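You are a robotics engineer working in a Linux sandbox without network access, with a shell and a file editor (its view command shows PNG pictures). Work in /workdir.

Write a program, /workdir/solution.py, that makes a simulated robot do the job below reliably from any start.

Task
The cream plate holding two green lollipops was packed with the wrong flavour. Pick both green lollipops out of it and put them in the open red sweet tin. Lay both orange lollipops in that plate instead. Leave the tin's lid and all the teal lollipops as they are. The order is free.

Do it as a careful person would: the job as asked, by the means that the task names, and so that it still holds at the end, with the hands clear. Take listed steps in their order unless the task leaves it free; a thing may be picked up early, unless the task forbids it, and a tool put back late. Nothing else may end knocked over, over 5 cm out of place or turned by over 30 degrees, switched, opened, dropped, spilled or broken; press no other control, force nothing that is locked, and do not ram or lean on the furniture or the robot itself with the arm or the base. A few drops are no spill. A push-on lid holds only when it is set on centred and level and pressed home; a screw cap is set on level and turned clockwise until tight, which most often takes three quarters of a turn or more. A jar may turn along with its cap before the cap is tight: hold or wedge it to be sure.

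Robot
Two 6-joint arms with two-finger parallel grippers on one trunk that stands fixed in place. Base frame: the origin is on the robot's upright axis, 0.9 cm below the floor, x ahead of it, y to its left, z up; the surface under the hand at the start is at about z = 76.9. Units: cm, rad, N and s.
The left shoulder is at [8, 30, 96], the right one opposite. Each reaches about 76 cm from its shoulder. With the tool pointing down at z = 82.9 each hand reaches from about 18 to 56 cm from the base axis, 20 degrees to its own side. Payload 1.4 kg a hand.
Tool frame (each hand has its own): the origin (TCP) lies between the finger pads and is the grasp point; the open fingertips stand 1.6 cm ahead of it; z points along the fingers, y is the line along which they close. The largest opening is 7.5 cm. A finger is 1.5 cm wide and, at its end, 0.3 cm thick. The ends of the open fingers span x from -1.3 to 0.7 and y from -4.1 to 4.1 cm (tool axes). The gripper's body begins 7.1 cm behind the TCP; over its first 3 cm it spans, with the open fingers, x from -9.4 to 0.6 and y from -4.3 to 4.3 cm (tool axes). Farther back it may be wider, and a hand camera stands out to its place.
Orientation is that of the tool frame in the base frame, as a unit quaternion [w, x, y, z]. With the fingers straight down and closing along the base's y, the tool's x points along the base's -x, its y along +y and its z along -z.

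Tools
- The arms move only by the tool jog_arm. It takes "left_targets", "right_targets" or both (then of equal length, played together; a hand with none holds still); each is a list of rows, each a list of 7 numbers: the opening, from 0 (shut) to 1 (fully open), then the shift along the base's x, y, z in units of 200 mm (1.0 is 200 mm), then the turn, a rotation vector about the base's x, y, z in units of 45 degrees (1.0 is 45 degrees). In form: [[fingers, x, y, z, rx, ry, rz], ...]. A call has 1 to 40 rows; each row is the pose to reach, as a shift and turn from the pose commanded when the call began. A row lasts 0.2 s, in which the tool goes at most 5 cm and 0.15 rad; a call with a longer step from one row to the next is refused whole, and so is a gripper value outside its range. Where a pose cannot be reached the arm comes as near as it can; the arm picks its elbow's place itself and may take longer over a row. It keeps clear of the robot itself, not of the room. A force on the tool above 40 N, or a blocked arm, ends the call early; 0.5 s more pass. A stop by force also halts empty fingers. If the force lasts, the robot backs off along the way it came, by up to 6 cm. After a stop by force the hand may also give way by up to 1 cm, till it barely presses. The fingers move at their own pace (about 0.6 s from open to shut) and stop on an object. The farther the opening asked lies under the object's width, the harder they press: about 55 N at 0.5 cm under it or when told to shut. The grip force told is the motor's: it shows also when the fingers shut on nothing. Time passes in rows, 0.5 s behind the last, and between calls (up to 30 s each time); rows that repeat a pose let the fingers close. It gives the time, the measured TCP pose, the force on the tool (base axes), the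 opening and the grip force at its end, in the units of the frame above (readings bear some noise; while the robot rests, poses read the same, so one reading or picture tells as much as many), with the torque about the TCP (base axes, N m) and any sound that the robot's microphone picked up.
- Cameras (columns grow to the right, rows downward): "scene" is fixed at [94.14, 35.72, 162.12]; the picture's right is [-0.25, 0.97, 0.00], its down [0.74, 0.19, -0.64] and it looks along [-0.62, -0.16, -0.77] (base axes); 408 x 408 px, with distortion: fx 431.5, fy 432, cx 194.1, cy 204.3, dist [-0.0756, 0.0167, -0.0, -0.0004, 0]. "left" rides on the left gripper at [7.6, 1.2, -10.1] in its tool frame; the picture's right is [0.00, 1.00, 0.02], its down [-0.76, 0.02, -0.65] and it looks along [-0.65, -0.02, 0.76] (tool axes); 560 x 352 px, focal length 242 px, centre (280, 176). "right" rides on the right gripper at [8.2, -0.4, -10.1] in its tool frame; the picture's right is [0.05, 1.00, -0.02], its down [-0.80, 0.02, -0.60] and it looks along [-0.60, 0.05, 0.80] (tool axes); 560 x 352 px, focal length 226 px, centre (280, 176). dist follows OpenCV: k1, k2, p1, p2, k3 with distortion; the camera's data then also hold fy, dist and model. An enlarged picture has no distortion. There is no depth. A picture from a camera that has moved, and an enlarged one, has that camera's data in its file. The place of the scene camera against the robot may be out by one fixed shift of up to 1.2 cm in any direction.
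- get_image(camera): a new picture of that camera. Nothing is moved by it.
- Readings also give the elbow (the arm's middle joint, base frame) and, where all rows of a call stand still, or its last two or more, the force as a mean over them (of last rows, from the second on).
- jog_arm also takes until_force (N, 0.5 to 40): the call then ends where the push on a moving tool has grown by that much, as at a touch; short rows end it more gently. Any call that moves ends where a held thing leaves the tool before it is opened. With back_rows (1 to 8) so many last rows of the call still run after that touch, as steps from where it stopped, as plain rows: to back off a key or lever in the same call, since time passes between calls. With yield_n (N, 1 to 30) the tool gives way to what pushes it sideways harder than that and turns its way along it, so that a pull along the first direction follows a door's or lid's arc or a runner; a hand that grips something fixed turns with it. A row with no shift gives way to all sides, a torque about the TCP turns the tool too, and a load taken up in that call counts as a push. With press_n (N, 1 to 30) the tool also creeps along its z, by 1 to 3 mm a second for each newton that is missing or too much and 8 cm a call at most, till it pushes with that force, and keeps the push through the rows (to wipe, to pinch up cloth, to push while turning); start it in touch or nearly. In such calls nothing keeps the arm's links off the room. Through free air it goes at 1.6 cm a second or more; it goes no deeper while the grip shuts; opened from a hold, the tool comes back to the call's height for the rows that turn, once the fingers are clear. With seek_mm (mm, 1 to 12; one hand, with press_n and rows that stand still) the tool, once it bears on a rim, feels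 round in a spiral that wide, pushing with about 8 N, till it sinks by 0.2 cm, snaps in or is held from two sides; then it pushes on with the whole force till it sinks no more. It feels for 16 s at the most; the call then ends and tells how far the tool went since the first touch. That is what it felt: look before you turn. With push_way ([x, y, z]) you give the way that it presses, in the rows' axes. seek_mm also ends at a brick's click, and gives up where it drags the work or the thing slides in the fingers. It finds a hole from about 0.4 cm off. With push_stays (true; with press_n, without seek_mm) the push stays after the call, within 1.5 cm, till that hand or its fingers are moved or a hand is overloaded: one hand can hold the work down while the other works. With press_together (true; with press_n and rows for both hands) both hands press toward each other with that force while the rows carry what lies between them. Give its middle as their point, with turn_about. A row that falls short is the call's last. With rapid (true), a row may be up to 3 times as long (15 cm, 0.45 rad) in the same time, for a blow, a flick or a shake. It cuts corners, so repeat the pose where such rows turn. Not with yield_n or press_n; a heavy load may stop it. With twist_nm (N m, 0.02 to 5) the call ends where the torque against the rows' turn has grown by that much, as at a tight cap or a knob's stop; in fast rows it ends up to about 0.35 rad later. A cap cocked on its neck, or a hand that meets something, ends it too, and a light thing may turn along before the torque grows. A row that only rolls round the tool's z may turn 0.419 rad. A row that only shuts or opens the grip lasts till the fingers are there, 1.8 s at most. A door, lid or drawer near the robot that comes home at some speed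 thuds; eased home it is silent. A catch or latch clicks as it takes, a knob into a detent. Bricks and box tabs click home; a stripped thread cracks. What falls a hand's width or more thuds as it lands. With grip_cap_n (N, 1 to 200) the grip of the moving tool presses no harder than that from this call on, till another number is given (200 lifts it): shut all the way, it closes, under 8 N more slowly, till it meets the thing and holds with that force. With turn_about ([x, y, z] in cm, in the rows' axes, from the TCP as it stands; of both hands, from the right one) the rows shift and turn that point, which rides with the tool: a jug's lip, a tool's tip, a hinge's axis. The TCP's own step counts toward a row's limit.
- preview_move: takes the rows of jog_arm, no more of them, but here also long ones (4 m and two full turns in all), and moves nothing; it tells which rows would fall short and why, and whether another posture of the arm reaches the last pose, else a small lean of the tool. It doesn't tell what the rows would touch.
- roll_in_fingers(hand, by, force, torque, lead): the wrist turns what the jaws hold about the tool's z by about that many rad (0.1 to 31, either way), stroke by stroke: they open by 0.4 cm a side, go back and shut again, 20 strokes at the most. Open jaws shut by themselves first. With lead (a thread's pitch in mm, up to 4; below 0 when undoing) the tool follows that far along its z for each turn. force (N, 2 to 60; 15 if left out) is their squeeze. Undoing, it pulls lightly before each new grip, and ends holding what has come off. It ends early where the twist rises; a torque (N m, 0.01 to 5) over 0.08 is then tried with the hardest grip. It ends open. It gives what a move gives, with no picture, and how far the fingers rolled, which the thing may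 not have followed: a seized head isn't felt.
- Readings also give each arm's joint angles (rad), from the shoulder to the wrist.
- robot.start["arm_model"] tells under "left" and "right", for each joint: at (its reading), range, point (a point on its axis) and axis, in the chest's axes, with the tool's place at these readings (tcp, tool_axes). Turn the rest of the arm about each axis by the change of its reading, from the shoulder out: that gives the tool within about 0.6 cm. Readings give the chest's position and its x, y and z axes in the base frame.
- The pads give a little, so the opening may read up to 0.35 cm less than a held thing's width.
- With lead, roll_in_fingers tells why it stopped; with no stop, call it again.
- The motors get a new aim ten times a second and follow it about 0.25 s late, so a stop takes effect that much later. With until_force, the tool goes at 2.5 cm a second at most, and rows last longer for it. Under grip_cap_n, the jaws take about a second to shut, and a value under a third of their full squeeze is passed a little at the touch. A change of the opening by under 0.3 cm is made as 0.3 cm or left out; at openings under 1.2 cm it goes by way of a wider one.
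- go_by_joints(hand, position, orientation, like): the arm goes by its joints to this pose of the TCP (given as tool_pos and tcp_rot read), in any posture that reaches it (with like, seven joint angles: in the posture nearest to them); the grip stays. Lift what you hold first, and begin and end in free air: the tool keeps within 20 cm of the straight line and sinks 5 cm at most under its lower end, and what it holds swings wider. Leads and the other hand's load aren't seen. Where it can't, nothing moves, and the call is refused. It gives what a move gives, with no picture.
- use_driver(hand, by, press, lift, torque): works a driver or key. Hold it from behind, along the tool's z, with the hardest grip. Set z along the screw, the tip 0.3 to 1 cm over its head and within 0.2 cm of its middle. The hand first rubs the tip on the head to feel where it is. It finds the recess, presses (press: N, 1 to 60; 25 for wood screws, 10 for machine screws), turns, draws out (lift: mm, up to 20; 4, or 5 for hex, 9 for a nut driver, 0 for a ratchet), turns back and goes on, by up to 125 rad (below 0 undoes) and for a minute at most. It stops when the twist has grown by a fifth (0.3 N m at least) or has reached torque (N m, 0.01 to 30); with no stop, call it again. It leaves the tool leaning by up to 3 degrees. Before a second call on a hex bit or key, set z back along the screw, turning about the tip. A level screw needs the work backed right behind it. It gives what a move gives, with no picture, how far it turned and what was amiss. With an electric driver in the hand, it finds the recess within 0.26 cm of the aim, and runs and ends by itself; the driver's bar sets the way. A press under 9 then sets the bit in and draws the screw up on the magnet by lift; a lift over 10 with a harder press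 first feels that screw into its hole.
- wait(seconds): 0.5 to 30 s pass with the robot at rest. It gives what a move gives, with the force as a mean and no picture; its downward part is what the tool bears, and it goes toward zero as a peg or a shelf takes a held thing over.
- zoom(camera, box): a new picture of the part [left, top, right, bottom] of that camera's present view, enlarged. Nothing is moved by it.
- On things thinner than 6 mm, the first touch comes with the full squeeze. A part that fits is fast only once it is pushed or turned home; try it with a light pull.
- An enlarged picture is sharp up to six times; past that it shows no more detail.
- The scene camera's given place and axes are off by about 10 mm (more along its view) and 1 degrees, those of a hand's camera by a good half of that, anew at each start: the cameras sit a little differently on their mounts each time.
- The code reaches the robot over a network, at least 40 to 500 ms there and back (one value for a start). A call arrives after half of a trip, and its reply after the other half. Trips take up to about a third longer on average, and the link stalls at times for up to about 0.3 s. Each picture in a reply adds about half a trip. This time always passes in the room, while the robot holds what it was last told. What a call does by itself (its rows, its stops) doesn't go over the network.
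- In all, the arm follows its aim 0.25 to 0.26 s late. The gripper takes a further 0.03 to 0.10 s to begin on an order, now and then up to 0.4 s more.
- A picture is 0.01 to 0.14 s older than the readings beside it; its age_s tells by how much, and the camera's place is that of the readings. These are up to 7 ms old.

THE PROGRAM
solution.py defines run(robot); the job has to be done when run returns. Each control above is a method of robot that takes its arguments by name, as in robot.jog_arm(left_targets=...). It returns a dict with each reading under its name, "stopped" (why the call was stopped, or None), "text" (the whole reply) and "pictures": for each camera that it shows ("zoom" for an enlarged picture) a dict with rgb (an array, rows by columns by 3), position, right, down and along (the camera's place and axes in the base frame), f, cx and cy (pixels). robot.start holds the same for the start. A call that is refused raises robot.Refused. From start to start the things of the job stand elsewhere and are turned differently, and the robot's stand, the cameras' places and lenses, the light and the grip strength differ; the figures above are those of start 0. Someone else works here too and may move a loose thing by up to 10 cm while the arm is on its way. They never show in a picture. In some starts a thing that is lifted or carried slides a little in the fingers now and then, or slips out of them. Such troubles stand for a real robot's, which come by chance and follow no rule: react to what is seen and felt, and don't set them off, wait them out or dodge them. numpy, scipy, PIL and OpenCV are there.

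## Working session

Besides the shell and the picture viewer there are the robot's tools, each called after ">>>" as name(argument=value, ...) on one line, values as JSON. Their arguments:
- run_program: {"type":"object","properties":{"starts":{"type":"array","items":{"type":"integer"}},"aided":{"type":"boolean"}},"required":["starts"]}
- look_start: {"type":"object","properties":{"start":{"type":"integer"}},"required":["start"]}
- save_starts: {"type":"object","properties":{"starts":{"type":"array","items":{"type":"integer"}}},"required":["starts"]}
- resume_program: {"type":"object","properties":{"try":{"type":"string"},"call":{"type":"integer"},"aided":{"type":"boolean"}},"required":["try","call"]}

Start 0 reads:
t: 0.0
left_tool_pos: [39.78, 30.23, 88.51]
left_tcp_rot: [0.003, 0.001, 1.0, 0.003]
left_wrist_force: [-0.1, 0.3, 0.2]
left_torque: [0.01, 0.0, -0.02]
left_opening: 7.5
left_finger_force: 0.0
left_joint angles: [-0.003, 0.466, 0.0, 1.627, 1.044, 1.578, -0.005]
left_elbow: [19.9, 30.01, 119.59]
right_tool_pos: [39.68, -29.95, 88.44]
right_tcp_rot: [0.0, 0.0, 1.0, 0.006]
right_wrist_force: [0.5, -0.5, 0.0]
right_torque: [-0.01, 0.03, 0.01]
right_opening: 7.5
right_finger_force: 0.0
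right_joint angles: [-0.003, 0.466, 0.0, 1.63, 1.045, 1.559, -0.005]
right_elbow: [19.91, -30.12, 119.6]
chest position: [0.0, -0.01, 96.0]
chest axes: [[1.0, 0.0, 0.0], [0.0, 1.0, 0.0], [0.0, 0.0, 1.0]]
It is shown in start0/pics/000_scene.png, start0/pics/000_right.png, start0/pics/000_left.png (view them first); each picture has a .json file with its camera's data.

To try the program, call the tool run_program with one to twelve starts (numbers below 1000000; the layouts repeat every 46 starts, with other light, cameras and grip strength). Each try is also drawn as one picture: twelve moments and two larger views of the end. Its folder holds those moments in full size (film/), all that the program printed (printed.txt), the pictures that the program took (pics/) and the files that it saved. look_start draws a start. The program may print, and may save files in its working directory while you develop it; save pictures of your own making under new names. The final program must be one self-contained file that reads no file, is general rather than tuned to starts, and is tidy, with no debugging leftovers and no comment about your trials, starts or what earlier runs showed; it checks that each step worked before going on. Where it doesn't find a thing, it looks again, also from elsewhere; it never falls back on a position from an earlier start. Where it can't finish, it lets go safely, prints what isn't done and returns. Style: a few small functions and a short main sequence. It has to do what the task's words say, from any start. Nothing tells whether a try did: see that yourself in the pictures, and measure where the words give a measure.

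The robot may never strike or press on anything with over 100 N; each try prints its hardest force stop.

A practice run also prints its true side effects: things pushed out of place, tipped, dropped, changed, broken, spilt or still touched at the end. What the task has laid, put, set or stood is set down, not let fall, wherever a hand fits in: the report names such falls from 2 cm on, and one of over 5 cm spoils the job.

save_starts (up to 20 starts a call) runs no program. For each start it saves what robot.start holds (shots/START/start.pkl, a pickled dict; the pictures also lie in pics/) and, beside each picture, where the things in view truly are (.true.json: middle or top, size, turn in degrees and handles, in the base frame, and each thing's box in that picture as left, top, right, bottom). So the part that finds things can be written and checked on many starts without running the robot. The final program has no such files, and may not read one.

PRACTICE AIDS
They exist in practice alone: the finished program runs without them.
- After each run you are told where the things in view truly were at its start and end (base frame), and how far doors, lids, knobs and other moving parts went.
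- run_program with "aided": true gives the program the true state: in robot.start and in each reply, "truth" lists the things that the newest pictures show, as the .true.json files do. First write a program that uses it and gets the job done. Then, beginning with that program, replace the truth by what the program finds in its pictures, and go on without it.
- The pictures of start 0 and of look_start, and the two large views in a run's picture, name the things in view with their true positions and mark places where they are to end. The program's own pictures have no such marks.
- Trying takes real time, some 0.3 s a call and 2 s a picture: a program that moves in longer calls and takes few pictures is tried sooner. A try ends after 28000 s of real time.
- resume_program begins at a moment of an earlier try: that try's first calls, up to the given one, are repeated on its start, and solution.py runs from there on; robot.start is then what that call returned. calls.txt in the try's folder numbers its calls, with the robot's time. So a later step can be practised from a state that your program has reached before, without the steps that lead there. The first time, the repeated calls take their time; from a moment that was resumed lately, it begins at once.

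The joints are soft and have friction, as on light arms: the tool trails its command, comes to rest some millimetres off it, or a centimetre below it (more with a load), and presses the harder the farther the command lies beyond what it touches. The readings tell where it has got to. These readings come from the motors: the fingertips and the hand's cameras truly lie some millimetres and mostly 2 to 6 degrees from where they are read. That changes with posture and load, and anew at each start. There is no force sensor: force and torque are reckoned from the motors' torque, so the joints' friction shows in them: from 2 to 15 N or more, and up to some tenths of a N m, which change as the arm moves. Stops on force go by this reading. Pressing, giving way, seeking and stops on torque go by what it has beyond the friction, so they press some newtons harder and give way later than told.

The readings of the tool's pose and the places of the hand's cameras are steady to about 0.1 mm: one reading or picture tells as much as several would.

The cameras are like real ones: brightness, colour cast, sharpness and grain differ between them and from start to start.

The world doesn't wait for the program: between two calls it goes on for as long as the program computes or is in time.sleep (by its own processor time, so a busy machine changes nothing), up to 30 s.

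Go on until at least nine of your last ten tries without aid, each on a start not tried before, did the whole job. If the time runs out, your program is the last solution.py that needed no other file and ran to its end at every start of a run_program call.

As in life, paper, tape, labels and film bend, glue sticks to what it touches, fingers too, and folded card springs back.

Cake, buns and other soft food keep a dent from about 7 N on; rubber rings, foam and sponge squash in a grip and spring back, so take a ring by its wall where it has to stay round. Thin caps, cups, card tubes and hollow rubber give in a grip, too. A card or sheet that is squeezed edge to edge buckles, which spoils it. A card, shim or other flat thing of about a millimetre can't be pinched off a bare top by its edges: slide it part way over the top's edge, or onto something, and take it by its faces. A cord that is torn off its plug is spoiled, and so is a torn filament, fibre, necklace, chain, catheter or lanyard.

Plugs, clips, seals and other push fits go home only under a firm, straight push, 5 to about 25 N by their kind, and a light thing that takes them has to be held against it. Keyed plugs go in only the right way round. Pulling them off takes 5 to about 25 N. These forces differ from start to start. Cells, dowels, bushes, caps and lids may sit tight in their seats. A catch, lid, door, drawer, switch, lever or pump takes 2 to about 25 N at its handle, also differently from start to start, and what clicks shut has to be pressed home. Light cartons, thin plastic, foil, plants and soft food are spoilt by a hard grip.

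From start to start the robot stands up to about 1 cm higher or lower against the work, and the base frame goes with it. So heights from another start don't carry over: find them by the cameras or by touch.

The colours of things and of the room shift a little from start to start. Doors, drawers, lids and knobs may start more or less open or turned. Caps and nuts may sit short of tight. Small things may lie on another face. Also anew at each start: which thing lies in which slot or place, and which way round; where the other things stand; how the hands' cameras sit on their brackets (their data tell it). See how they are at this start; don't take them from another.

```bash
cd /workdir; ls -laR . | head -50; cat start0/pics/*.json; nproc; python3 -c "import cv2, scipy, numpy; print(cv2.__version__, scipy.__version__, numpy.__version__)"
```

```text
.:
total 16
drwxr-xr-x  4 agent agent 4096 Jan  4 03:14 .
drwxr-xr-x 22 root  root  4096 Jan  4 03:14 ..
drwxr-xr-x  2 agent agent 4096 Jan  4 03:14 pics
drwxr-xr-x  3 agent agent 4096 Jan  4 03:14 start0

./pics:
total 8
drwxr-xr-x 2 agent agent 4096 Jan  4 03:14 .
drwxr-xr-x 4 agent agent 4096 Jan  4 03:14 ..

./start0:
total 12
drwxr-xr-x 3 agent agent 4096 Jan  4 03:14 .
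drwxr-xr-x 4 agent agent 4096 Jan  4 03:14 ..
drwxr-xr-x 2 agent agent 4096 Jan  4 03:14 pics

./start0/pics:
total 884
drwxr-xr-x 2 agent agent   4096 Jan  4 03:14 .
drwxr-xr-x 3 agent agent   4096 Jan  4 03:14 ..
-rw-r--r-- 1 agent agent    195 Jan  1  1970 000_left.json
-rw-r--r-- 1 agent agent 330502 Jan  1  1970 000_left.png
-rw-r--r-- 1 agent agent    196 Jan  1  1970 000_right.json
-rw-r--r-- 1 agent agent 293938 Jan  1  1970 000_right.png
-rw-r--r-- 1 agent agent    272 Jan  1  1970 000_scene.json
-rw-r--r-- 1 agent agent 257845 Jan  1  1970 000_scene.png
{"position": [32.01, 31.39, 98.59], "right": [0.0024, 0.9998, -0.0168], "down": [0.7571, 0.0091, 0.6531], "along": [0.6532, -0.0144, -0.757], "f": 241.7, "cx": 280.0, "cy": 176.0, "age_s": 0.111}{"position": [31.48, -30.41, 98.59], "right": [-0.0443, 0.9983, 0.0363], "down": [0.8013, 0.0139, 0.5981], "along": [0.5967, 0.0556, -0.8005], "f": 225.5, "cx": 280.0, "cy": 176.0, "age_s": 0.107}{"position": [94.14, 35.72, 162.12], "right": [-0.254, 0.9672, 0.0], "down": [0.7406, 0.1945, -0.6432], "along": [-0.6221, -0.1634, -0.7657], "f": 431.5, "cx": 194.1, "cy": 204.3, "fy": 432.0, "dist": [-0.0756, 0.0167, -0.0, -0.0004, 0], "model": "radial", "age_s": 0.121}2
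4.12.0 1.16.1 2.3.5
```

View /workdir/start0/pics/000_scene.png

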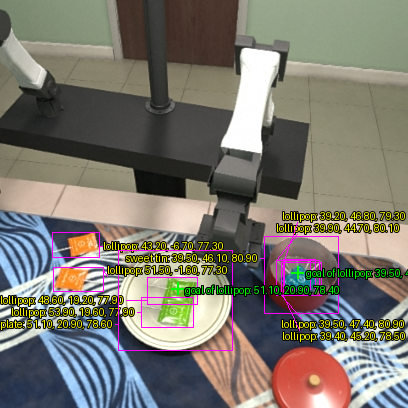

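View /workdir/start0/pics/000_right.png

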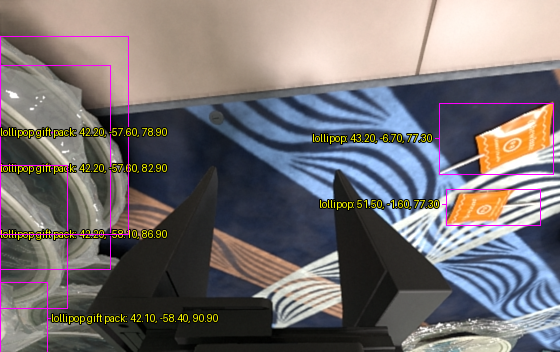

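View /workdir/start0/pics/000_left.png

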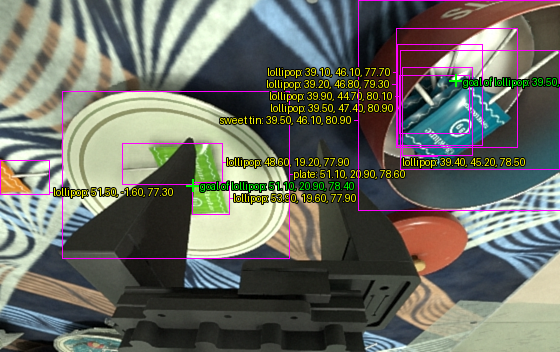

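>>> save_starts(starts=[0,1,2,3,4,5,6,7,8,9,10,11,12,13,14,15,16,17,18,19])

```text
shots/0: start.pkl, pics/000_scene.true.json, pics/000_right.true.json, pics/000_left.true.json
shots/1: start.pkl, pics/000_scene.true.json, pics/000_right.true.json, pics/000_left.true.json
shots/2: start.pkl, pics/000_scene.true.json, pics/000_right.true.json, pics/000_left.true.json
shots/3: start.pkl, pics/000_scene.true.json, pics/000_right.true.json, pics/000_left.true.json
shots/4: start.pkl, pics/000_scene.true.json, pics/000_right.true.json, pics/000_left.true.json
shots/5: start.pkl, pics/000_scene.true.json, pics/000_right.true.json, pics/000_left.true.json
shots/6: start.pkl, pics/000_scene.true.json, pics/000_right.true.json, pics/000_left.true.json
shots/7: start.pkl, pics/000_scene.true.json, pics/000_right.true.json, pics/000_left.true.json
shots/8: start.pkl, pics/000_scene.true.json, pics/000_right.true.json, pics/000_left.true.json
shots/9: start.pkl, pics/000_scene.true.json, pics/000_right.true.json, pics/000_left.true.json
shots/10: start.pkl, pics/000_scene.true.json, pics/000_right.true.json, pics/000_left.true.json
shots/11: start.pkl, pics/000_scene.true.json, pics/000_right.true.json, pics/000_left.true.json
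shots/12: start.pkl, pics/000_scene.true.json, pics/000_right.true.json, pics/000_left.true.json
shots/13: start.pkl, pics/000_scene.true.json, pics/000_right.true.json, pics/000_left.true.json
shots/14: start.pkl, pics/000_scene.true.json, pics/000_right.true.json, pics/000_left.true.json
shots/15: start.pkl, pics/000_scene.true.json, pics/000_right.true.json, pics/000_left.true.json
shots/16: start.pkl, pics/000_scene.true.json, pics/000_right.true.json, pics/000_left.true.json
shots/17: start.pkl, pics/000_scene.true.json, pics/000_right.true.json, pics/000_left.true.json
shots/18: start.pkl, pics/000_scene.true.json, pics/000_right.true.json, pics/000_left.true.json
shots/19: start.pkl, pics/000_scene.true.json, pics/000_right.true.json, pics/000_left.true.json
```

```bash
cd /workdir; ls -R shots/0; cat shots/0/pics/000_scene.true.json; echo; python3 -c "
import pickle
d=pickle.load(open('shots/0/start.pkl','rb'))
for k,v in d.items():
    if k=='pictures':
        for c,p in v.items(): print(c,{a:(b if a!='rgb' else b.shape) for a,b in p.items()})
    else: print(k,v)
"
```

```text
shots/0:
pics
start.pkl

shots/0/pics:
000_left.json
000_left.png
000_left.true.json
000_right.json
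000_right.png
000_right.true.json
000_scene.json
000_scene.png
000_scene.true.json
{"time_s": 0.0, "things": [{"name": "lollipop", "centre": [53.9, 19.6, 77.9], "size": [10.7, 5.6, 0.8], "yaw": -86.0, "tilt": 3, "foot_top_z": [77.2, 78.6], "box": [141, 297, 193, 327]}, {"name": "tin", "top": [39.5, 46.1, 77.3], "size": [10.5, 10.5], "yaw": -84.0}, {"name": "lollipop", "centre": [48.6, 19.2, 77.9], "size": [10.7, 5.6, 0.8], "yaw": -85.0, "tilt": 3, "foot_top_z": [77.2, 78.6], "box": [147, 277, 197, 304]}, {"name": "lollipop", "centre": [43.2, -6.7, 77.3], "size": [10.7, 5.6, 0.8], "yaw": -56.0, "tilt": 0, "foot_top_z": [76.9, 77.7], "box": [52, 232, 99, 257]}, {"name": "plate", "centre": [51.1, 20.9, 78.6], "size": [24.0, 24.0, 3.4], "yaw": -175.0, "tilt": 0, "foot_top_z": [76.9, 80.3], "box": [118, 250, 232, 350]}, {"name": "lollipop", "centre": [51.5, -1.6, 77.3], "size": [10.7, 5.6, 0.8], "yaw": 97.0, "tilt": 0, "foot_top_z": [76.9, 77.7], "box": [53, 267, 103, 291]}, {"name": "lollipop", "centre": [39.5, 47.4, 80.9], "size": [10.7, 5.6, 0.8], "yaw": 146.0, "tilt": 0, "foot_top_z": [80.5, 81.3], "box": [281, 262, 321, 295]}, {"name": "lollipop", "centre": [39.9, 44.7, 80.1], "size": [10.7, 5.6, 0.8], "yaw": -129.0, "tilt": 0, "foot_top_z": [79.7, 80.5], "box": [276, 260, 319, 295]}, {"name": "sweet tin", "centre": [39.5, 46.1, 80.9], "size": [14.6, 14.6, 8.0], "yaw": -84.0, "tilt": 0, "foot_top_z": [76.9, 84.9], "box": [264, 236, 338, 313]}, {"name": "lollipop", "centre": [39.2, 46.8, 79.3], "size": [10.7, 5.6, 0.8], "yaw": 166.0, "tilt": 0, "foot_top_z": [78.9, 79.7], "box": [284, 260, 310, 289]}, {"name": "lollipop", "centre": [39.4, 45.2, 78.5], "size": [10.7, 5.6, 0.8], "yaw": -149.0, "tilt": 0, "foot_top_z": [78.1, 78.9], "box": [283, 259, 315, 295]}, {"name": "lollipop",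 "centre": [39.1, 46.1, 77.7], "size": [10.7, 5.6, 0.8], "yaw": -174.0, "tilt": 0, "foot_top_z": [77.3, 78.1]}, {"name": "lollipop gift pack", "centre": [42.2, -57.6, 82.9], "size": [24.4, 24.4, 4.0], "yaw": -20.0, "tilt": 0, "foot_top_z": [80.9, 84.9]}, {"name": "lollipop gift pack", "centre": [42.1, -58.4, 90.9], "size": [24.4, 24.4, 4.0], "yaw": -15.0, "tilt": 0, "foot_top_z": [88.9, 92.9]}, {"name": "lollipop gift pack", "centre": [42.2, -58.1, 86.9], "size": [24.4, 24.4, 4.0], "yaw": 170.0, "tilt": 0, "foot_top_z": [84.9, 88.9]}, {"name": "lollipop gift pack", "centre": [42.2, -57.6, 78.9], "size": [24.4, 24.4, 4.0], "yaw": 170.0, "tilt": 0, "foot_top_z": [76.9, 80.9]}]}
stopped None
text t: 0.0
left_tool_pos: [39.78, 30.23, 88.51]
left_tcp_rot: [0.003, 0.001, 1.0, 0.003]
left_wrist_force: [-0.1, 0.3, 0.2]
left_torque: [0.01, 0.0, -0.02]
left_opening: 7.5
left_finger_force: 0.0
left_joint angles: [-0.003, 0.466, 0.0, 1.627, 1.044, 1.578, -0.005]
left_elbow: [19.9, 30.01, 119.59]
right_tool_pos: [39.68, -29.95, 88.44]
right_tcp_rot: [0.0, 0.0, 1.0, 0.006]
right_wrist_force: [0.5, -0.5, 0.0]
right_torque: [-0.01, 0.03, 0.01]
right_opening: 7.5
right_finger_force: 0.0
right_joint angles: [-0.003, 0.466, 0.0, 1.63, 1.045, 1.559, -0.005]
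right_elbow: [19.91, -30.12, 119.6]
chest position: [0.0, -0.01, 96.0]
chest axes: [[1.0, 0.0, 0.0], [0.0, 1.0, 0.0], [0.0, 0.0, 1.0]]
t 0.0
left_tool_pos [39.78, 30.23, 88.51]
left_tcp_rot [0.003, 0.001, 1.0, 0.003]
left_wrist_force [-0.1, 0.3, 0.2]
left_torque [0.01, 0.0, -0.02]
left_opening 7.5
left_finger_force 0.0
left_joint angles [-0.003, 0.466, 0.0, 1.627, 1.044, 1.578, -0.005]
left_elbow [19.9, 30.01, 119.59]
right_tool_pos [39.68, -29.95, 88.44]
right_tcp_rot [0.0, 0.0, 1.0, 0.006]
right_wrist_force [0.5, -0.5, 0.0]
right_torque [-0.01, 0.03, 0.01]
right_opening 7.5
right_finger_force 0.0
right_joint angles [-0.003, 0.466, 0.0, 1.63, 1.045, 1.559, -0.005]
right_elbow [19.91, -30.12, 119.6]
chest position [0.0, -0.01, 96.0]
chest axes [[1.0, 0.0, 0.0], [0.0, 1.0, 0.0], [0.0, 0.0, 1.0]]
scene {'position': array([ 94.14,  35.72, 162.12]), 'right': array([-0.254 ,  0.9672,  0.    ]), 'down': array([ 0.7406,  0.1945, -0.6432]), 'along': array([-0.6221, -0.1634, -0.7657]), 'f': 431.5, 'cx': 194.1, 'cy': 204.3, 'fy': 432.0, 'dist': array([-0.0756,  0.0167, -0.    , -0.0004,  0.    ]), 'model': 'radial', 'age_s': 0.121, 'rgb': (408, 408, 3)}
right {'position': array([ 31.48, -30.41,  98.59]), 'right': array([-0.0443,  0.9983,  0.0363]), 'down': array([0.8013, 0.0139, 0.5981]), 'along': array([ 0.5967,  0.0556, -0.8005]), 'f': 225.5, 'cx': 280.0, 'cy': 176.0, 'age_s': 0.107, 'rgb': (352, 560, 3)}
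left {'position': array([32.01, 31.39, 98.59]), 'right': array([ 0.0024,  0.9998, -0.0168]), 'down': array([0.7571, 0.0091, 0.6531]), 'along': array([ 0.6532, -0.0144, -0.757 ]), 'f': 241.7, 'cx': 280.0, 'cy': 176.0, 'age_s': 0.111, 'rgb': (352, 560, 3)}
arm_model {'left': {'at': [-0.00279, 0.46583, 0.0, 1.62752, 1.04388, 1.57778, -0.00471], 'range': [[-2.58309, 3.01942], [-1.53589, 2.05949], [0.0, 0.0], [0.03491, 3.05433], [-1.53589, 1.53589], [0.03491, 3.10669], [-2.05949, 2.05949]], 'point': [[6.0, 30.0, -4.09], [8.0, 30.0, 0.0], [8.0, 30.0, 0.0], [19.86, 30.04, 23.59], [44.08, 30.11, 16.56], [48.07, 30.12, 9.18], [44.13, 30.13, 5.63]], 'axis': [[0.0, 0.0, -1.0], [-0.0029, 1.0, 0.0], [0.0, 0.0, 0.0], [-0.0029, 1.0, 0.0], [-0.0029, 1.0, 0.0], [1.0, 0.0029, 0.0044], [-0.0044, -0.0071, 1.0]], 'slides': [False, False, False, False, False, False, False], 'tcp': [39.79, 30.23, -7.49], 'tool_axes': [[-1.0, 0.0018, -0.0044], [0.0018, 1.0, 0.0071], [0.0044, 0.0071, -1.0]]}, 'right': {'at': [-0.00436, 0.4667, 0.0, 1.62996, 1.04493, 1.55806, -0.00454], 'range': [[-2.58309, 3.01942], [-1.53589, 2.05949], [0.0, 0.0], [0.03491, 3.05433], [-1.53589, 1.53589], [0.03491, 3.10669], [-2.05949, 2.05949]], 'point': [[6.0, -30.0, -4.09], [8.0, -30.01, 0.0], [8.0, -30.01, 0.0], [19.88, -30.06, 23.58], [44.08, -30.16, 16.47], [48.03, -30.18, 9.07], [44.08, -30.12, 5.54]], 'axis': [[0.0, 0.0, 1.0], [0.0044, 1.0, 0.0], [0.0, 0.0, 0.0], [0.0044, 1.0, 0.0], [0.0044, 1.0, 0.0], [-1.0, 0.0044, -0.0001], [0.0001, 0.0128, -0.9999]], 'slides': [False, False, False, False, False, False, False], 'tcp': [39.68, -29.95, -7.56], 'tool_axes': [[-1.0, -0.0002, -0.0001], [-0.0002, 0.9999, 0.0128], [0.0001, 0.0128, -0.9999]]}}
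```

>>> save_starts(starts=[20,21,22,23,24,25,26,27,28,29,30,31,32,33,34,35])

```text
shots/20: start.pkl, pics/000_scene.true.json, pics/000_right.true.json, pics/000_left.true.json
shots/21: start.pkl, pics/000_scene.true.json, pics/000_right.true.json, pics/000_left.true.json
shots/22: start.pkl, pics/000_scene.true.json, pics/000_right.true.json, pics/000_left.true.json
shots/23: start.pkl, pics/000_scene.true.json, pics/000_right.true.json, pics/000_left.true.json
shots/24: start.pkl, pics/000_scene.true.json, pics/000_right.true.json, pics/000_left.true.json
shots/25: start.pkl, pics/000_scene.true.json, pics/000_right.true.json, pics/000_left.true.json
shots/26: start.pkl, pics/000_scene.true.json, pics/000_right.true.json, pics/000_left.true.json
shots/27: start.pkl, pics/000_scene.true.json, pics/000_right.true.json, pics/000_left.true.json
shots/28: start.pkl, pics/000_scene.true.json, pics/000_right.true.json, pics/000_left.true.json
shots/29: start.pkl, pics/000_scene.true.json, pics/000_right.true.json, pics/000_left.true.json
shots/30: start.pkl, pics/000_scene.true.json, pics/000_right.true.json, pics/000_left.true.json
shots/31: start.pkl, pics/000_scene.true.json, pics/000_right.true.json, pics/000_left.true.json
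shots/32: start.pkl, pics/000_scene.true.json, pics/000_right.true.json, pics/000_left.true.json
shots/33: start.pkl, pics/000_scene.true.json, pics/000_right.true.json, pics/000_left.true.json
shots/34: start.pkl, pics/000_scene.true.json, pics/000_right.true.json, pics/000_left.true.json
shots/35: start.pkl, pics/000_scene.true.json, pics/000_right.true.json, pics/000_left.true.json
```

```bash
cd /workdir; mkdir -p dev; cat > dev/mont.py <<'E'
import pickle, json, numpy as np, cv2, sys
def load(s): return pickle.load(open(f'/workdir/shots/{s}/start.pkl','rb'))
for k in range(3):
    ims=[]
    for s in range(k*12,k*12+12):
        im=load(s)['pictures']['scene']['rgb'][:,:,::-1].copy()
        im=cv2.resize(im,(408,408))
        cv2.putText(im,str(s),(5,25),0,0.9,(0,255,255),2)
        ims.append(im)
    cv2.imwrite(f'dev/m{k}.png',np.vstack([np.hstack(ims[i*4:i*4+4]) for i in range(3)]))
for s in range(36):
    d=load(s)
    T={}
    for c in ('scene','left','right'):
        for t in json.load(open(f'shots/{s}/pics/000_{c}.true.json'))['things']:
            T[(t['name'],tuple(t.get('centre',t.get('top'))))]=t
    sc=d['pictures']['scene']
    print(s,'cam',sc['position'],sc['rgb'].shape,sc['f'],'L',d['left_tool_pos'],'R',d['right_tool_pos'])
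    print('   ',' | '.join(f"{k[0].replace('lollipop','lp')} {list(k[1])} {t['yaw']:.0f}" for k,t in sorted(T.items()) if k[0]!='tin' and 'pack' not in k[0]))
E
python3 dev/mont.py
```

```text
0 cam [ 94.14  35.72 162.12] (408, 408, 3) 431.5 L [39.78, 30.23, 88.51] R [39.68, -29.95, 88.44]
    lp [39.1, 46.1, 77.7] -174 | lp [39.2, 46.8, 79.3] 166 | lp [39.4, 45.2, 78.5] -149 | lp [39.5, 47.4, 80.9] 146 | lp [39.9, 44.7, 80.1] -129 | lp [43.2, -6.7, 77.3] -56 | lp [48.6, 19.2, 77.9] -85 | lp [51.5, -1.6, 77.3] 97 | lp [53.9, 19.6, 77.9] -86 | plate [51.1, 20.9, 78.6] -175 | sweet tin [39.5, 46.1, 80.9] -84
1 cam [ 98.12 -21.56 164.88] (408, 408, 3) 373.5 L [29.86, 14.64, 102.58] R [26.06, -8.29, 102.52]
    lp [46.1, -16.8, 75.8] -26 | lp [53.2, 29.4, 77.0] -153 | lp [53.4, 31.6, 79.4] 142 | lp [53.6, 28.9, 78.6] -133 | lp [54.7, 9.9, 76.4] 82 | lp [59.8, 10.0, 76.4] 81 | lp [66.5, -27.6, 75.8] -109 | plate [57.0, 9.0, 77.1] -9 | sweet tin [53.3, 30.3, 79.4] -88
2 cam [106.16 -19.91 149.55] (408, 408, 3) 429.5 L [30.53, 30.02, 102.12] R [28.02, -39.19, 102.19]
    lid [62.1, 11.3, 77.3] -85 | lp [35.5, -39.9, 75.5] 26 | lp [42.9, -24.2, 76.1] -21 | lp [43.8, 1.4, 76.7] -158 | lp [43.8, 3.0, 77.5] 157 | lp [44.1, 0.8, 78.3] -138 | lp [44.1, 3.6, 79.1] 137 | lp [44.8, -19.3, 76.1] -22 | lp [47.5, -42.8, 75.5] -106 | plate [42.4, -21.2, 76.8] -112 | sweet tin [44.0, 2.3, 79.1] -93
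3 cam [ 83.4  -40.25 160.49] (408, 408, 3) 386.5 L [30.67, 30.03, 102.8] R [28.78, -17.06, 102.89]
    lp [44.7, -22.5, 76.2] 40 | lp [59.3, -6.5, 76.8] -11 | lp [59.5, -27.0, 76.2] 13 | lp [60.4, -1.4, 76.8] -12 | lp [60.6, 18.4, 77.4] -161 | lp [61.0, 17.8, 79.0] -141 | lp [61.1, 20.5, 79.8] 134 | plate [58.4, -3.6, 77.5] -102 | sweet tin [60.9, 19.2, 79.8] -96
4 cam [ 67.33  63.84 157.93] (408, 408, 3) 414.0 L [26.57, 45.59, 102.2] R [28.74, -16.75, 102.43]
    lid [56.7, 41.2, 77.5] -91 | lp [41.7, 5.8, 76.3] 86 | lp [42.1, 27.7, 76.1] -173 | lp [42.1, 28.4, 77.7] 167 | lp [42.4, 26.9, 76.9] -148 | lp [42.4, 29.1, 79.3] 147 | lp [42.8, 26.3, 78.5] -128 | lp [47.0, 5.5, 76.3] 87 | lp [47.7, -29.7, 75.7] 6 | lp [61.5, -16.3, 75.7] 44 | plate [44.3, 4.2, 77.0] -3 | sweet tin [42.4, 27.7, 79.3] -83
5 cam [114.37  19.03 140.7 ] (408, 408, 3) 331.0 L [30.64, 29.97, 102.11] R [26.73, -28.87, 102.1]
    lp [40.0, -36.3, 75.4] 81 | lp [42.1, 7.4, 77.4] 162 | lp [42.2, 5.8, 76.6] -153 | lp [42.4, 8.0, 79.0] 142 | lp [42.6, 5.2, 78.2] -133 | lp [43.8, -11.7, 76.1] 16 | lp [45.2, -16.7, 76.1] 17 | lp [62.9, -33.5, 75.4] -20 | plate [43.1, -14.6, 76.7] -74 | sweet tin [42.3, 6.7, 79.0] -88
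6 cam [106.65  24.48 136.12] (408, 408, 3) 365.8 L [30.56, 29.99, 102.31] R [28.95, -26.79, 102.31]
    lid [63.1, 16.5, 77.4] -28 | lp [42.8, -38.1, 75.6] -111 | lp [44.2, 12.7, 76.0] -176 | lp [44.3, 13.4, 77.6] 164 | lp [44.5, 11.8, 76.8] -151 | lp [44.6, 14.0, 79.2] 144 | lp [44.9, 11.3, 78.4] -131 | lp [47.6, -12.6, 76.2] 1 | lp [47.7, -7.4, 76.2] 0 | lp [50.9, -31.1, 75.6] -84 | plate [46.1, -10.0, 76.9] -90 | sweet tin [44.6, 12.7, 79.2] -86
7 cam [ 96.2   12.72 168.77] (408, 408, 3) 389.7 L [30.61, 30.27, 103.34] R [27.01, -19.5, 103.3]
    lp [51.9, 14.4, 77.8] -156 | lp [51.9, 16.0, 78.6] 159 | lp [52.2, 16.6, 80.2] 139 | lp [52.3, 13.8, 79.4] -136 | lp [52.5, -9.8, 77.3] -8 | lp [53.6, -4.7, 77.2] -13 | lp [55.9, -25.6, 76.6] 125 | lp [67.4, -32.7, 76.6] -84 | plate [51.6, -6.9, 77.9] -103 | sweet tin [52.1, 15.3, 80.2] -91
8 cam [ 68.36 -68.69 148.3 ] (408, 408, 3) 365.5 L [39.39, 30.22, 89.06] R [39.65, -30.24, 88.44]
    lid [61.4, 20.1, 79.1] -57 | lp [39.6, -38.2, 77.3] -97 | lp [45.7, 11.6, 80.9] 140 | lp [45.8, 8.8, 80.1] -135 | lp [49.0, -32.2, 77.3] -110 | lp [53.0, -15.9, 77.9] 180 | lp [53.0, -10.7, 77.9] -179 | plate [54.5, -13.3, 78.6] 90 | sweet tin [45.5, 10.3, 80.9] -90
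9 cam [ 95.32   3.34 152.48] (408, 408, 3) 444.6 L [39.83, 30.37, 88.51] R [39.28, -30.04, 88.41]
    lid [67.5, 25.8, 78.6] -138 | lp [35.4, -22.1, 76.8] 153 | lp [42.4, 22.5, 77.2] -180 | lp [42.5, 23.2, 78.8] 160 | lp [42.6, 21.6, 78.0] -155 | lp [42.9, 23.8, 80.4] 140 | lp [43.0, 21.0, 79.6] -135 | lp [47.5, -2.0, 77.4] -9 | lp [48.5, 2.9, 77.5] -26 | lp [49.1, -22.7, 76.8] -77 | plate [46.5, 0.9, 78.1] -100 | sweet tin [42.8, 22.5, 80.4] -90
10 cam [107.89  13.19 147.98] (408, 408, 3) 397.9 L [39.91, 29.94, 88.55] R [39.6, -30.27, 88.42]
    lid [65.8, 15.8, 79.1] -102 | lp [44.7, -40.8, 77.3] -40 | lp [45.8, 9.9, 79.3] 165 | lp [46.1, 10.5, 80.9] 145 | lp [46.4, 7.8, 80.1] -130 | lp [49.0, -10.1, 78.0] 2 | lp [49.2, -15.3, 78.0] 8 | lp [62.3, -28.8, 77.3] -165 | plate [47.6, -12.8, 78.6] -88 | sweet tin [46.1, 9.2, 80.9] -85
11 cam [109.36 -33.97 138.75] (408, 408, 3) 427.0 L [30.62, 29.96, 103.26] R [28.56, -27.29, 103.25]
    lp [35.7, -28.8, 76.6] 172 | lp [43.5, 6.2, 77.8] -159 | lp [43.6, 7.8, 78.6] 156 | lp [43.9, 5.6, 79.4] -139 | lp [44.0, 8.4, 80.2] 136 | lp [50.4, -14.2, 77.2] -98 | lp [51.7, -33.5, 76.6] -33 | lp [55.5, -13.8, 77.1] -101 | plate [53.2, -13.1, 77.9] 171 | sweet tin [43.8, 7.1, 80.2] -94
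12 cam [ 77.67  43.15 160.28] (408, 408, 3) 374.2 L [23.66, 13.45, 103.41] R [39.68, -30.35, 88.43]
    lp [35.6, -15.6, 76.7] 64 | lp [42.5, 29.6, 77.1] 180 | lp [42.6, 28.7, 77.9] -155 | lp [42.6, 30.3, 78.7] 160 | lp [42.9, 30.9, 80.3] 140 | lp [43.0, 28.2, 79.5] -135 | lp [51.6, 7.0, 77.3] -89 | lp [57.0, 6.8, 77.3] -97 | lp [57.3, -21.4, 76.7] -70 | plate [54.3, 8.1, 78.0] -174 | sweet tin [42.8, 29.6, 80.3] -90
13 cam [105.13 -10.76 153.41] (408, 408, 3) 424.8 L [30.55, 29.96, 103.34] R [27.59, -28.14, 103.39]
    lid [62.5, 23.8, 78.6] -41 | lp [43.4, -43.2, 76.8] 0 | lp [43.8, 8.2, 78.8] 165 | lp [44.0, 6.6, 78.0] -150 | lp [44.1, 8.8, 80.4] 145 | lp [44.4, 6.1, 79.6] -130 | lp [48.1, -12.2, 77.4] 103 | lp [53.2, -11.0, 77.4] 104 | lp [54.1, -33.7, 76.8] -68 | plate [51.0, -13.1, 78.1] 13 | sweet tin [44.1, 7.5, 80.4] -85
14 cam [ 98.4   -8.49 162.83] (408, 408, 3) 483.8 L [39.99, 30.03, 88.57] R [39.75, -30.3, 88.45]
    lid [74.3, 24.2, 78.7] -150 | lp [42.9, -27.8, 76.9] 74 | lp [49.5, -7.9, 77.5] -172 | lp [50.2, -13.1, 77.5] -173 | lp [50.7, 10.4, 78.1] -158 | lp [50.7, 12.0, 78.9] 157 | lp [51.1, 9.8, 79.7] -138 | lp [51.1, 12.6, 80.5] 137 | lp [56.9, -30.8, 76.9] -147 | plate [51.4, -10.3, 78.2] 98 | sweet tin [50.9, 11.3, 80.5] -93
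15 cam [ 98.05  27.84 153.54] (408, 408, 3) 435.1 L [30.17, 14.09, 102.43] R [25.85, -9.01, 102.43]
    lp [41.6, -13.5, 75.7] 179 | lp [44.6, 32.5, 76.1] -179 | lp [44.7, 33.2, 77.7] 161 | lp [44.8, 31.7, 76.9] -154 | lp [45.0, 33.8, 79.3] 141 | lp [45.2, 31.1, 78.5] -134 | lp [46.3, 11.4, 76.3] 79 | lp [51.4, 10.4, 76.3] 80 | lp [57.7, -14.0, 75.7] -65 | plate [48.6, 9.4, 77.0] -10 | sweet tin [44.9, 32.5, 79.3] -89
16 cam [110.91   6.3  144.22] (408, 408, 3) 394.9 L [39.77, 30.1, 88.52] R [39.7, -30.19, 88.43]
    lid [72.4, 18.8, 78.7] -153 | lp [37.9, -39.1, 76.9] 93 | lp [47.2, 8.9, 79.7] -140 | lp [47.3, 11.7, 80.5] 135 | lp [48.2, -7.9, 77.5] 7 | lp [48.9, -13.1, 77.6] 8 | lp [54.5, -35.4, 76.9] -37 | plate [47.1, -10.7, 78.2] -83 | sweet tin [47.1, 10.4, 80.5] -95
17 cam [100.54  46.1  141.41] (408, 408, 3) 404.7 L [24.79, 11.35, 103.06] R [29.76, -15.8, 103.37]
    lp [48.1, -15.8, 76.3] 60 | lp [53.6, 5.8, 77.0] -178 | lp [53.7, 0.5, 77.0] -179 | lp [56.5, 26.3, 78.3] 158 | lp [56.9, 26.9, 79.9] 138 | lp [57.0, 24.2, 79.1] -137 | lp [58.1, -31.4, 76.3] -139 | plate [55.2, 3.2, 77.6] 91 | sweet tin [56.7, 25.6, 79.9] -92
18 cam [ 97.47  15.91 158.  ] (408, 408, 3) 394.8 L [30.67, 29.79, 102.7] R [27.8, -18.25, 102.7]
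    lp [43.6, -30.5, 76.0] 139 | lp [46.9, 18.2, 76.4] -178 | lp [47.0, 18.9, 78.0] 162 | lp [47.1, 17.3, 77.2] -153 | lp [47.3, 19.5, 79.6] 142 | lp [47.6, 16.7, 78.8] -133 | lp [47.8, -7.9, 76.6] -88 | lp [53.0, -7.8, 76.6] -89 | lp [56.7, -29.6, 76.0] -37 | plate [50.4, -6.3, 77.3] -179 | sweet tin [47.2, 18.2, 79.6] -88
19 cam [ 74.7  -46.31 156.81] (408, 408, 3) 370.8 L [23.5, 48.7, 103.15] R [39.71, -30.09, 88.43]
    lp [42.6, -11.0, 76.7] -153 | lp [52.6, 36.3, 78.7] 154 | lp [52.9, 14.3, 77.3] 3 | lp [52.9, 34.1, 79.5] -141 | lp [53.0, 36.8, 80.3] 134 | lp [53.2, 9.1, 77.3] 4 | lp [56.7, -15.2, 76.7] 2 | plate [51.5, 11.6, 78.0] -86 | sweet tin [52.8, 35.5, 80.3] -96
20 cam [ 94.04  51.36 134.69] (408, 408, 3) 376.2 L [25.18, 11.03, 103.12] R [25.06, -10.78, 103.01]
    lp [43.9, -24.1, 76.4] -123 | lp [49.6, 23.9, 78.4] 161 | lp [49.7, 22.4, 77.6] -154 | lp [50.0, 24.5, 80.0] 141 | lp [50.1, 21.8, 79.2] -134 | lp [58.4, -4.2, 77.1] 169 | lp [59.4, 0.9, 77.1] 170 | lp [60.5, -19.4, 76.4] -3 | plate [60.4, -1.9, 77.7] 80 | sweet tin [49.8, 23.2, 80.0] -89
21 cam [ 97.72  50.37 148.54] (408, 408, 3) 424.7 L [28.04, 27.85, 102.66] R [39.63, -30.29, 88.44]
    lp [41.5, 45.5, 76.4] -174 | lp [41.6, 46.2, 78.0] 166 | lp [41.8, 1.4, 76.0] 49 | lp [41.8, 44.7, 77.2] -149 | lp [41.9, 46.9, 79.6] 146 | lp [42.3, 44.1, 78.8] -129 | lp [43.9, 18.4, 76.6] 165 | lp [46.3, 23.4, 76.5] 160 | lp [60.0, 1.9, 76.0] 43 | plate [46.0, 20.5, 77.3] 76 | sweet tin [41.9, 45.6, 79.6] -84
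22 cam [ 82.43 -44.9  151.67] (408, 408, 3) 386.6 L [30.41, 30.75, 102.87] R [39.75, -30.24, 88.44]
    lp [44.4, -1.7, 76.1] -6 | lp [48.8, 42.4, 76.5] -178 | lp [48.9, 43.1, 78.1] 162 | lp [49.1, 41.5, 77.3] -153 | lp [49.3, 43.7, 79.7] 142 | lp [49.5, 40.9, 78.9] -133 | lp [50.3, 22.5, 76.8] 22 | lp [52.7, 17.3, 76.8] 16 | lp [63.9, -3.1, 76.1] -147 | plate [50.5, 19.5, 77.4] -75 | sweet tin [49.2, 42.4, 79.7] -88
23 cam [ 89.29   9.02 168.77] (408, 408, 3) 412.3 L [30.55, 30.22, 102.3] R [28.95, -35.27, 102.22]
    lp [42.7, -49.3, 75.5] -75 | lp [50.3, 3.4, 76.7] -161 | lp [50.4, 5.0, 77.5] 154 | lp [50.6, -22.4, 76.2] -2 | lp [50.6, 2.8, 78.3] -141 | lp [50.8, -17.1, 76.2] -3 | lp [50.8, 5.6, 79.1] 134 | lp [53.4, -36.2, 75.5] -165 | plate [49.2, -19.7, 76.8] -93 | sweet tin [50.5, 4.3, 79.1] -96
24 cam [ 96.61  10.56 158.54] (408, 408, 3) 369.8 L [39.6, 29.83, 88.42] R [39.7, -29.84, 88.29]
    lp [42.6, -10.9, 77.1] -140 | lp [44.5, 12.1, 77.7] 106 | lp [48.8, 36.2, 77.5] -173 | lp [48.8, 36.9, 79.1] 167 | lp [49.1, 35.3, 78.3] -148 | lp [49.1, 37.6, 80.7] 147 | lp [49.2, 14.2, 77.8] 115 | lp [49.6, 34.8, 79.9] -128 | lp [57.4, -14.5, 77.1] -73 | plate [47.5, 11.8, 78.4] 25 | sweet tin [49.1, 36.2, 80.7] -83
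25 cam [ 99.85 -31.28 150.23] (408, 408, 3) 379.4 L [39.79, 30.18, 88.48] R [39.65, -29.98, 88.41]
    lid [67.5, 40.0, 79.0] -95 | lp [41.0, -15.4, 77.2] 75 | lp [50.5, 30.5, 77.6] 178 | lp [50.6, 29.7, 78.4] -157 | lp [50.6, 31.2, 79.2] 158 | lp [51.0, 29.1, 80.0] -137 | lp [51.0, 31.8, 80.8] 138 | lp [55.9, 3.1, 77.8] -7 | lp [56.7, 8.3, 77.8] -8 | lp [58.3, -22.5, 77.2] -126 | plate [54.8, 5.9, 78.5] -98 | sweet tin [50.8, 30.5, 80.8] -92
26 cam [113.43 -24.   148.01] (408, 408, 3) 383.3 L [30.54, 29.94, 103.31] R [29.47, -16.29, 103.45]
    lp [46.1, -27.2, 76.4] 119 | lp [50.4, -1.8, 77.1] -107 | lp [55.3, -3.4, 77.1] -108 | lp [56.3, 20.4, 77.6] -158 | lp [56.4, 22.0, 78.4] 157 | lp [56.7, 19.8, 79.2] -138 | lp [56.8, 22.6, 80.0] 137 | lp [71.8, -24.0, 76.4] -88 | plate [53.3, -1.2, 77.7] 162 | sweet tin [56.5, 21.3, 80.0] -93
27 cam [ 93.22 -43.04 141.7 ] (408, 408, 3) 417.3 L [29.29, 26.57, 102.63] R [39.7, -30.08, 88.44]
    lp [38.2, 2.1, 75.9] -82 | lp [39.6, 47.4, 76.3] -175 | lp [39.7, 48.1, 77.9] 165 | lp [39.9, 46.6, 77.1] -150 | lp [40.0, 48.8, 79.5] 145 | lp [40.3, 46.0, 78.7] -130 | lp [50.1, 29.1, 76.5] -165 | lp [51.3, 24.1, 76.6] -166 | lp [56.4, -2.0, 75.9] -28 | plate [52.2, 27.0, 77.2] 104 | sweet tin [39.9, 47.5, 79.5] -85
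28 cam [ 85.99  33.03 157.32] (408, 408, 3) 398.8 L [25.28, 9.83, 103.13] R [39.77, -30.02, 88.43]
    lp [47.5, -19.1, 76.4] -100 | lp [49.0, 25.3, 78.4] 166 | lp [49.2, 23.7, 77.6] -149 | lp [49.3, 25.9, 80.0] 146 | lp [49.7, 23.2, 79.2] -129 | lp [56.2, 6.9, 77.1] 86 | lp [59.8, -20.7, 76.4] -91 | lp [62.0, 7.1, 77.1] 97 | plate [59.1, 5.7, 77.7] 5 | sweet tin [49.3, 24.6, 80.0] -84
29 cam [108.16  23.54 191.17] (408, 408, 3) 500.0 L [27.39, 19.39, 103.39] R [39.87, -29.65, 88.5]
    lp [37.5, -10.8, 76.7] 16 | lp [42.3, 14.3, 77.3] 71 | lp [45.1, 38.4, 77.9] -158 | lp [45.1, 40.0, 78.7] 157 | lp [45.5, 37.8, 79.5] -138 | lp [45.5, 40.6, 80.3] 137 | lp [46.7, 11.8, 77.2] 70 | lp [50.8, -9.5, 76.7] -23 | plate [44.6, 12.4, 78.0] -20 | sweet tin [45.3, 39.3, 80.3] -93
30 cam [119.95   8.45 145.51] (408, 408, 3) 420.9 L [24.86, 11.52, 102.93] R [25.88, -9.68, 102.96]
    lp [51.9, -19.8, 76.2] 59 | lp [61.1, -3.4, 76.9] -22 | lp [63.1, 1.4, 76.9] -27 | lp [69.1, -23.6, 76.2] -16 | plate [60.7, -0.4, 77.5] -112 | sweet tin [60.3, 23.9, 79.8] -93
31 cam [102.92 -30.75 139.47] (408, 408, 3) 424.2 L [27.72, 44.12, 102.35] R [29.69, -15.07, 102.72]
    lp [37.9, -23.2, 76.0] 97 | lp [43.2, 21.2, 78.0] 159 | lp [43.3, 19.7, 77.2] -156 | lp [43.6, 21.9, 79.6] 139 | lp [43.7, 19.1, 78.8] -136 | lp [47.6, -3.8, 76.6] -11 | lp [48.6, 1.4, 76.6] -12 | lp [51.0, -22.4, 76.0] -113 | plate [46.6, -0.9, 77.3] -101 | sweet tin [43.4, 20.5, 79.6] -91
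32 cam [120.69 -18.84 136.78] (408, 408, 3) 445.4 L [31.0, 29.99, 103.35] R [27.22, -19.37, 103.44]
    lp [49.8, 17.6, 77.2] -176 | lp [49.8, 18.3, 78.8] 164 | lp [50.0, 16.7, 78.0] -151 | lp [50.2, 18.9, 80.4] 144 | lp [50.5, 16.1, 79.6] -131 | lp [52.5, -32.3, 76.8] 23 | lp [55.9, -2.7, 77.5] 98 | lp [61.2, -2.9, 77.3] 94 | lp [64.9, -27.4, 76.8] -105 | plate [58.7, -3.7, 78.1] 9 | sweet tin [50.1, 17.6, 80.4] -86
33 cam [ 90.83 -59.27 153.3 ] (408, 408, 3) 370.5 L [30.66, 29.73, 102.89] R [29.44, -26.29, 102.84]
    lp [43.7, -41.7, 76.1] -176 | lp [49.2, 6.1, 77.3] -159 | lp [49.2, 7.7, 78.1] 156 | lp [49.5, 5.5, 78.9] -139 | lp [49.6, 8.3, 79.7] 136 | lp [56.2, -41.1, 76.1] -105 | lp [58.8, -15.6, 76.7] 86 | lp [64.0, -15.9, 76.7] 87 | plate [61.3, -17.3, 77.4] -3 | sweet tin [49.4, 7.0, 79.7] -94
34 cam [105.68  33.24 146.77] (408, 408, 3) 360.2 L [21.49, 50.2, 103.37] R [39.76, -30.15, 88.43]
    lp [37.1, -11.2, 76.9] 99 | lp [39.9, 38.6, 77.3] -175 | lp [39.9, 39.3, 78.9] 165 | lp [40.1, 37.7, 78.1] -150 | lp [40.2, 39.9, 80.5] 145 | lp [40.6, 37.2, 79.7] -130 | lp [49.7, -16.6, 76.9] 94 | lp [54.0, 23.6, 77.5] 11 | lp [55.1, 18.5, 77.5] 12 | plate [53.1, 20.8, 78.2] -79 | sweet tin [40.2, 38.6, 80.5] -85
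35 cam [118.99   4.82 139.64] (408, 408, 3) 348.4 L [30.62, 30.02, 103.3] R [27.46, -27.98, 103.37]
    lp [38.2, -38.3, 76.7] -95 | lp [47.8, -11.2, 77.3] -174 | lp [48.4, -16.4, 77.3] 179 | lp [52.5, 10.8, 78.7] 154 | lp [52.7, 8.6, 79.5] -141 | lp [52.9, 11.4, 80.3] 134 | lp [60.8, -36.2, 76.7] 60 | plate [49.6, -13.6, 78.0] 96 | sweet tin [52.6, 10.1, 80.3] -96
```

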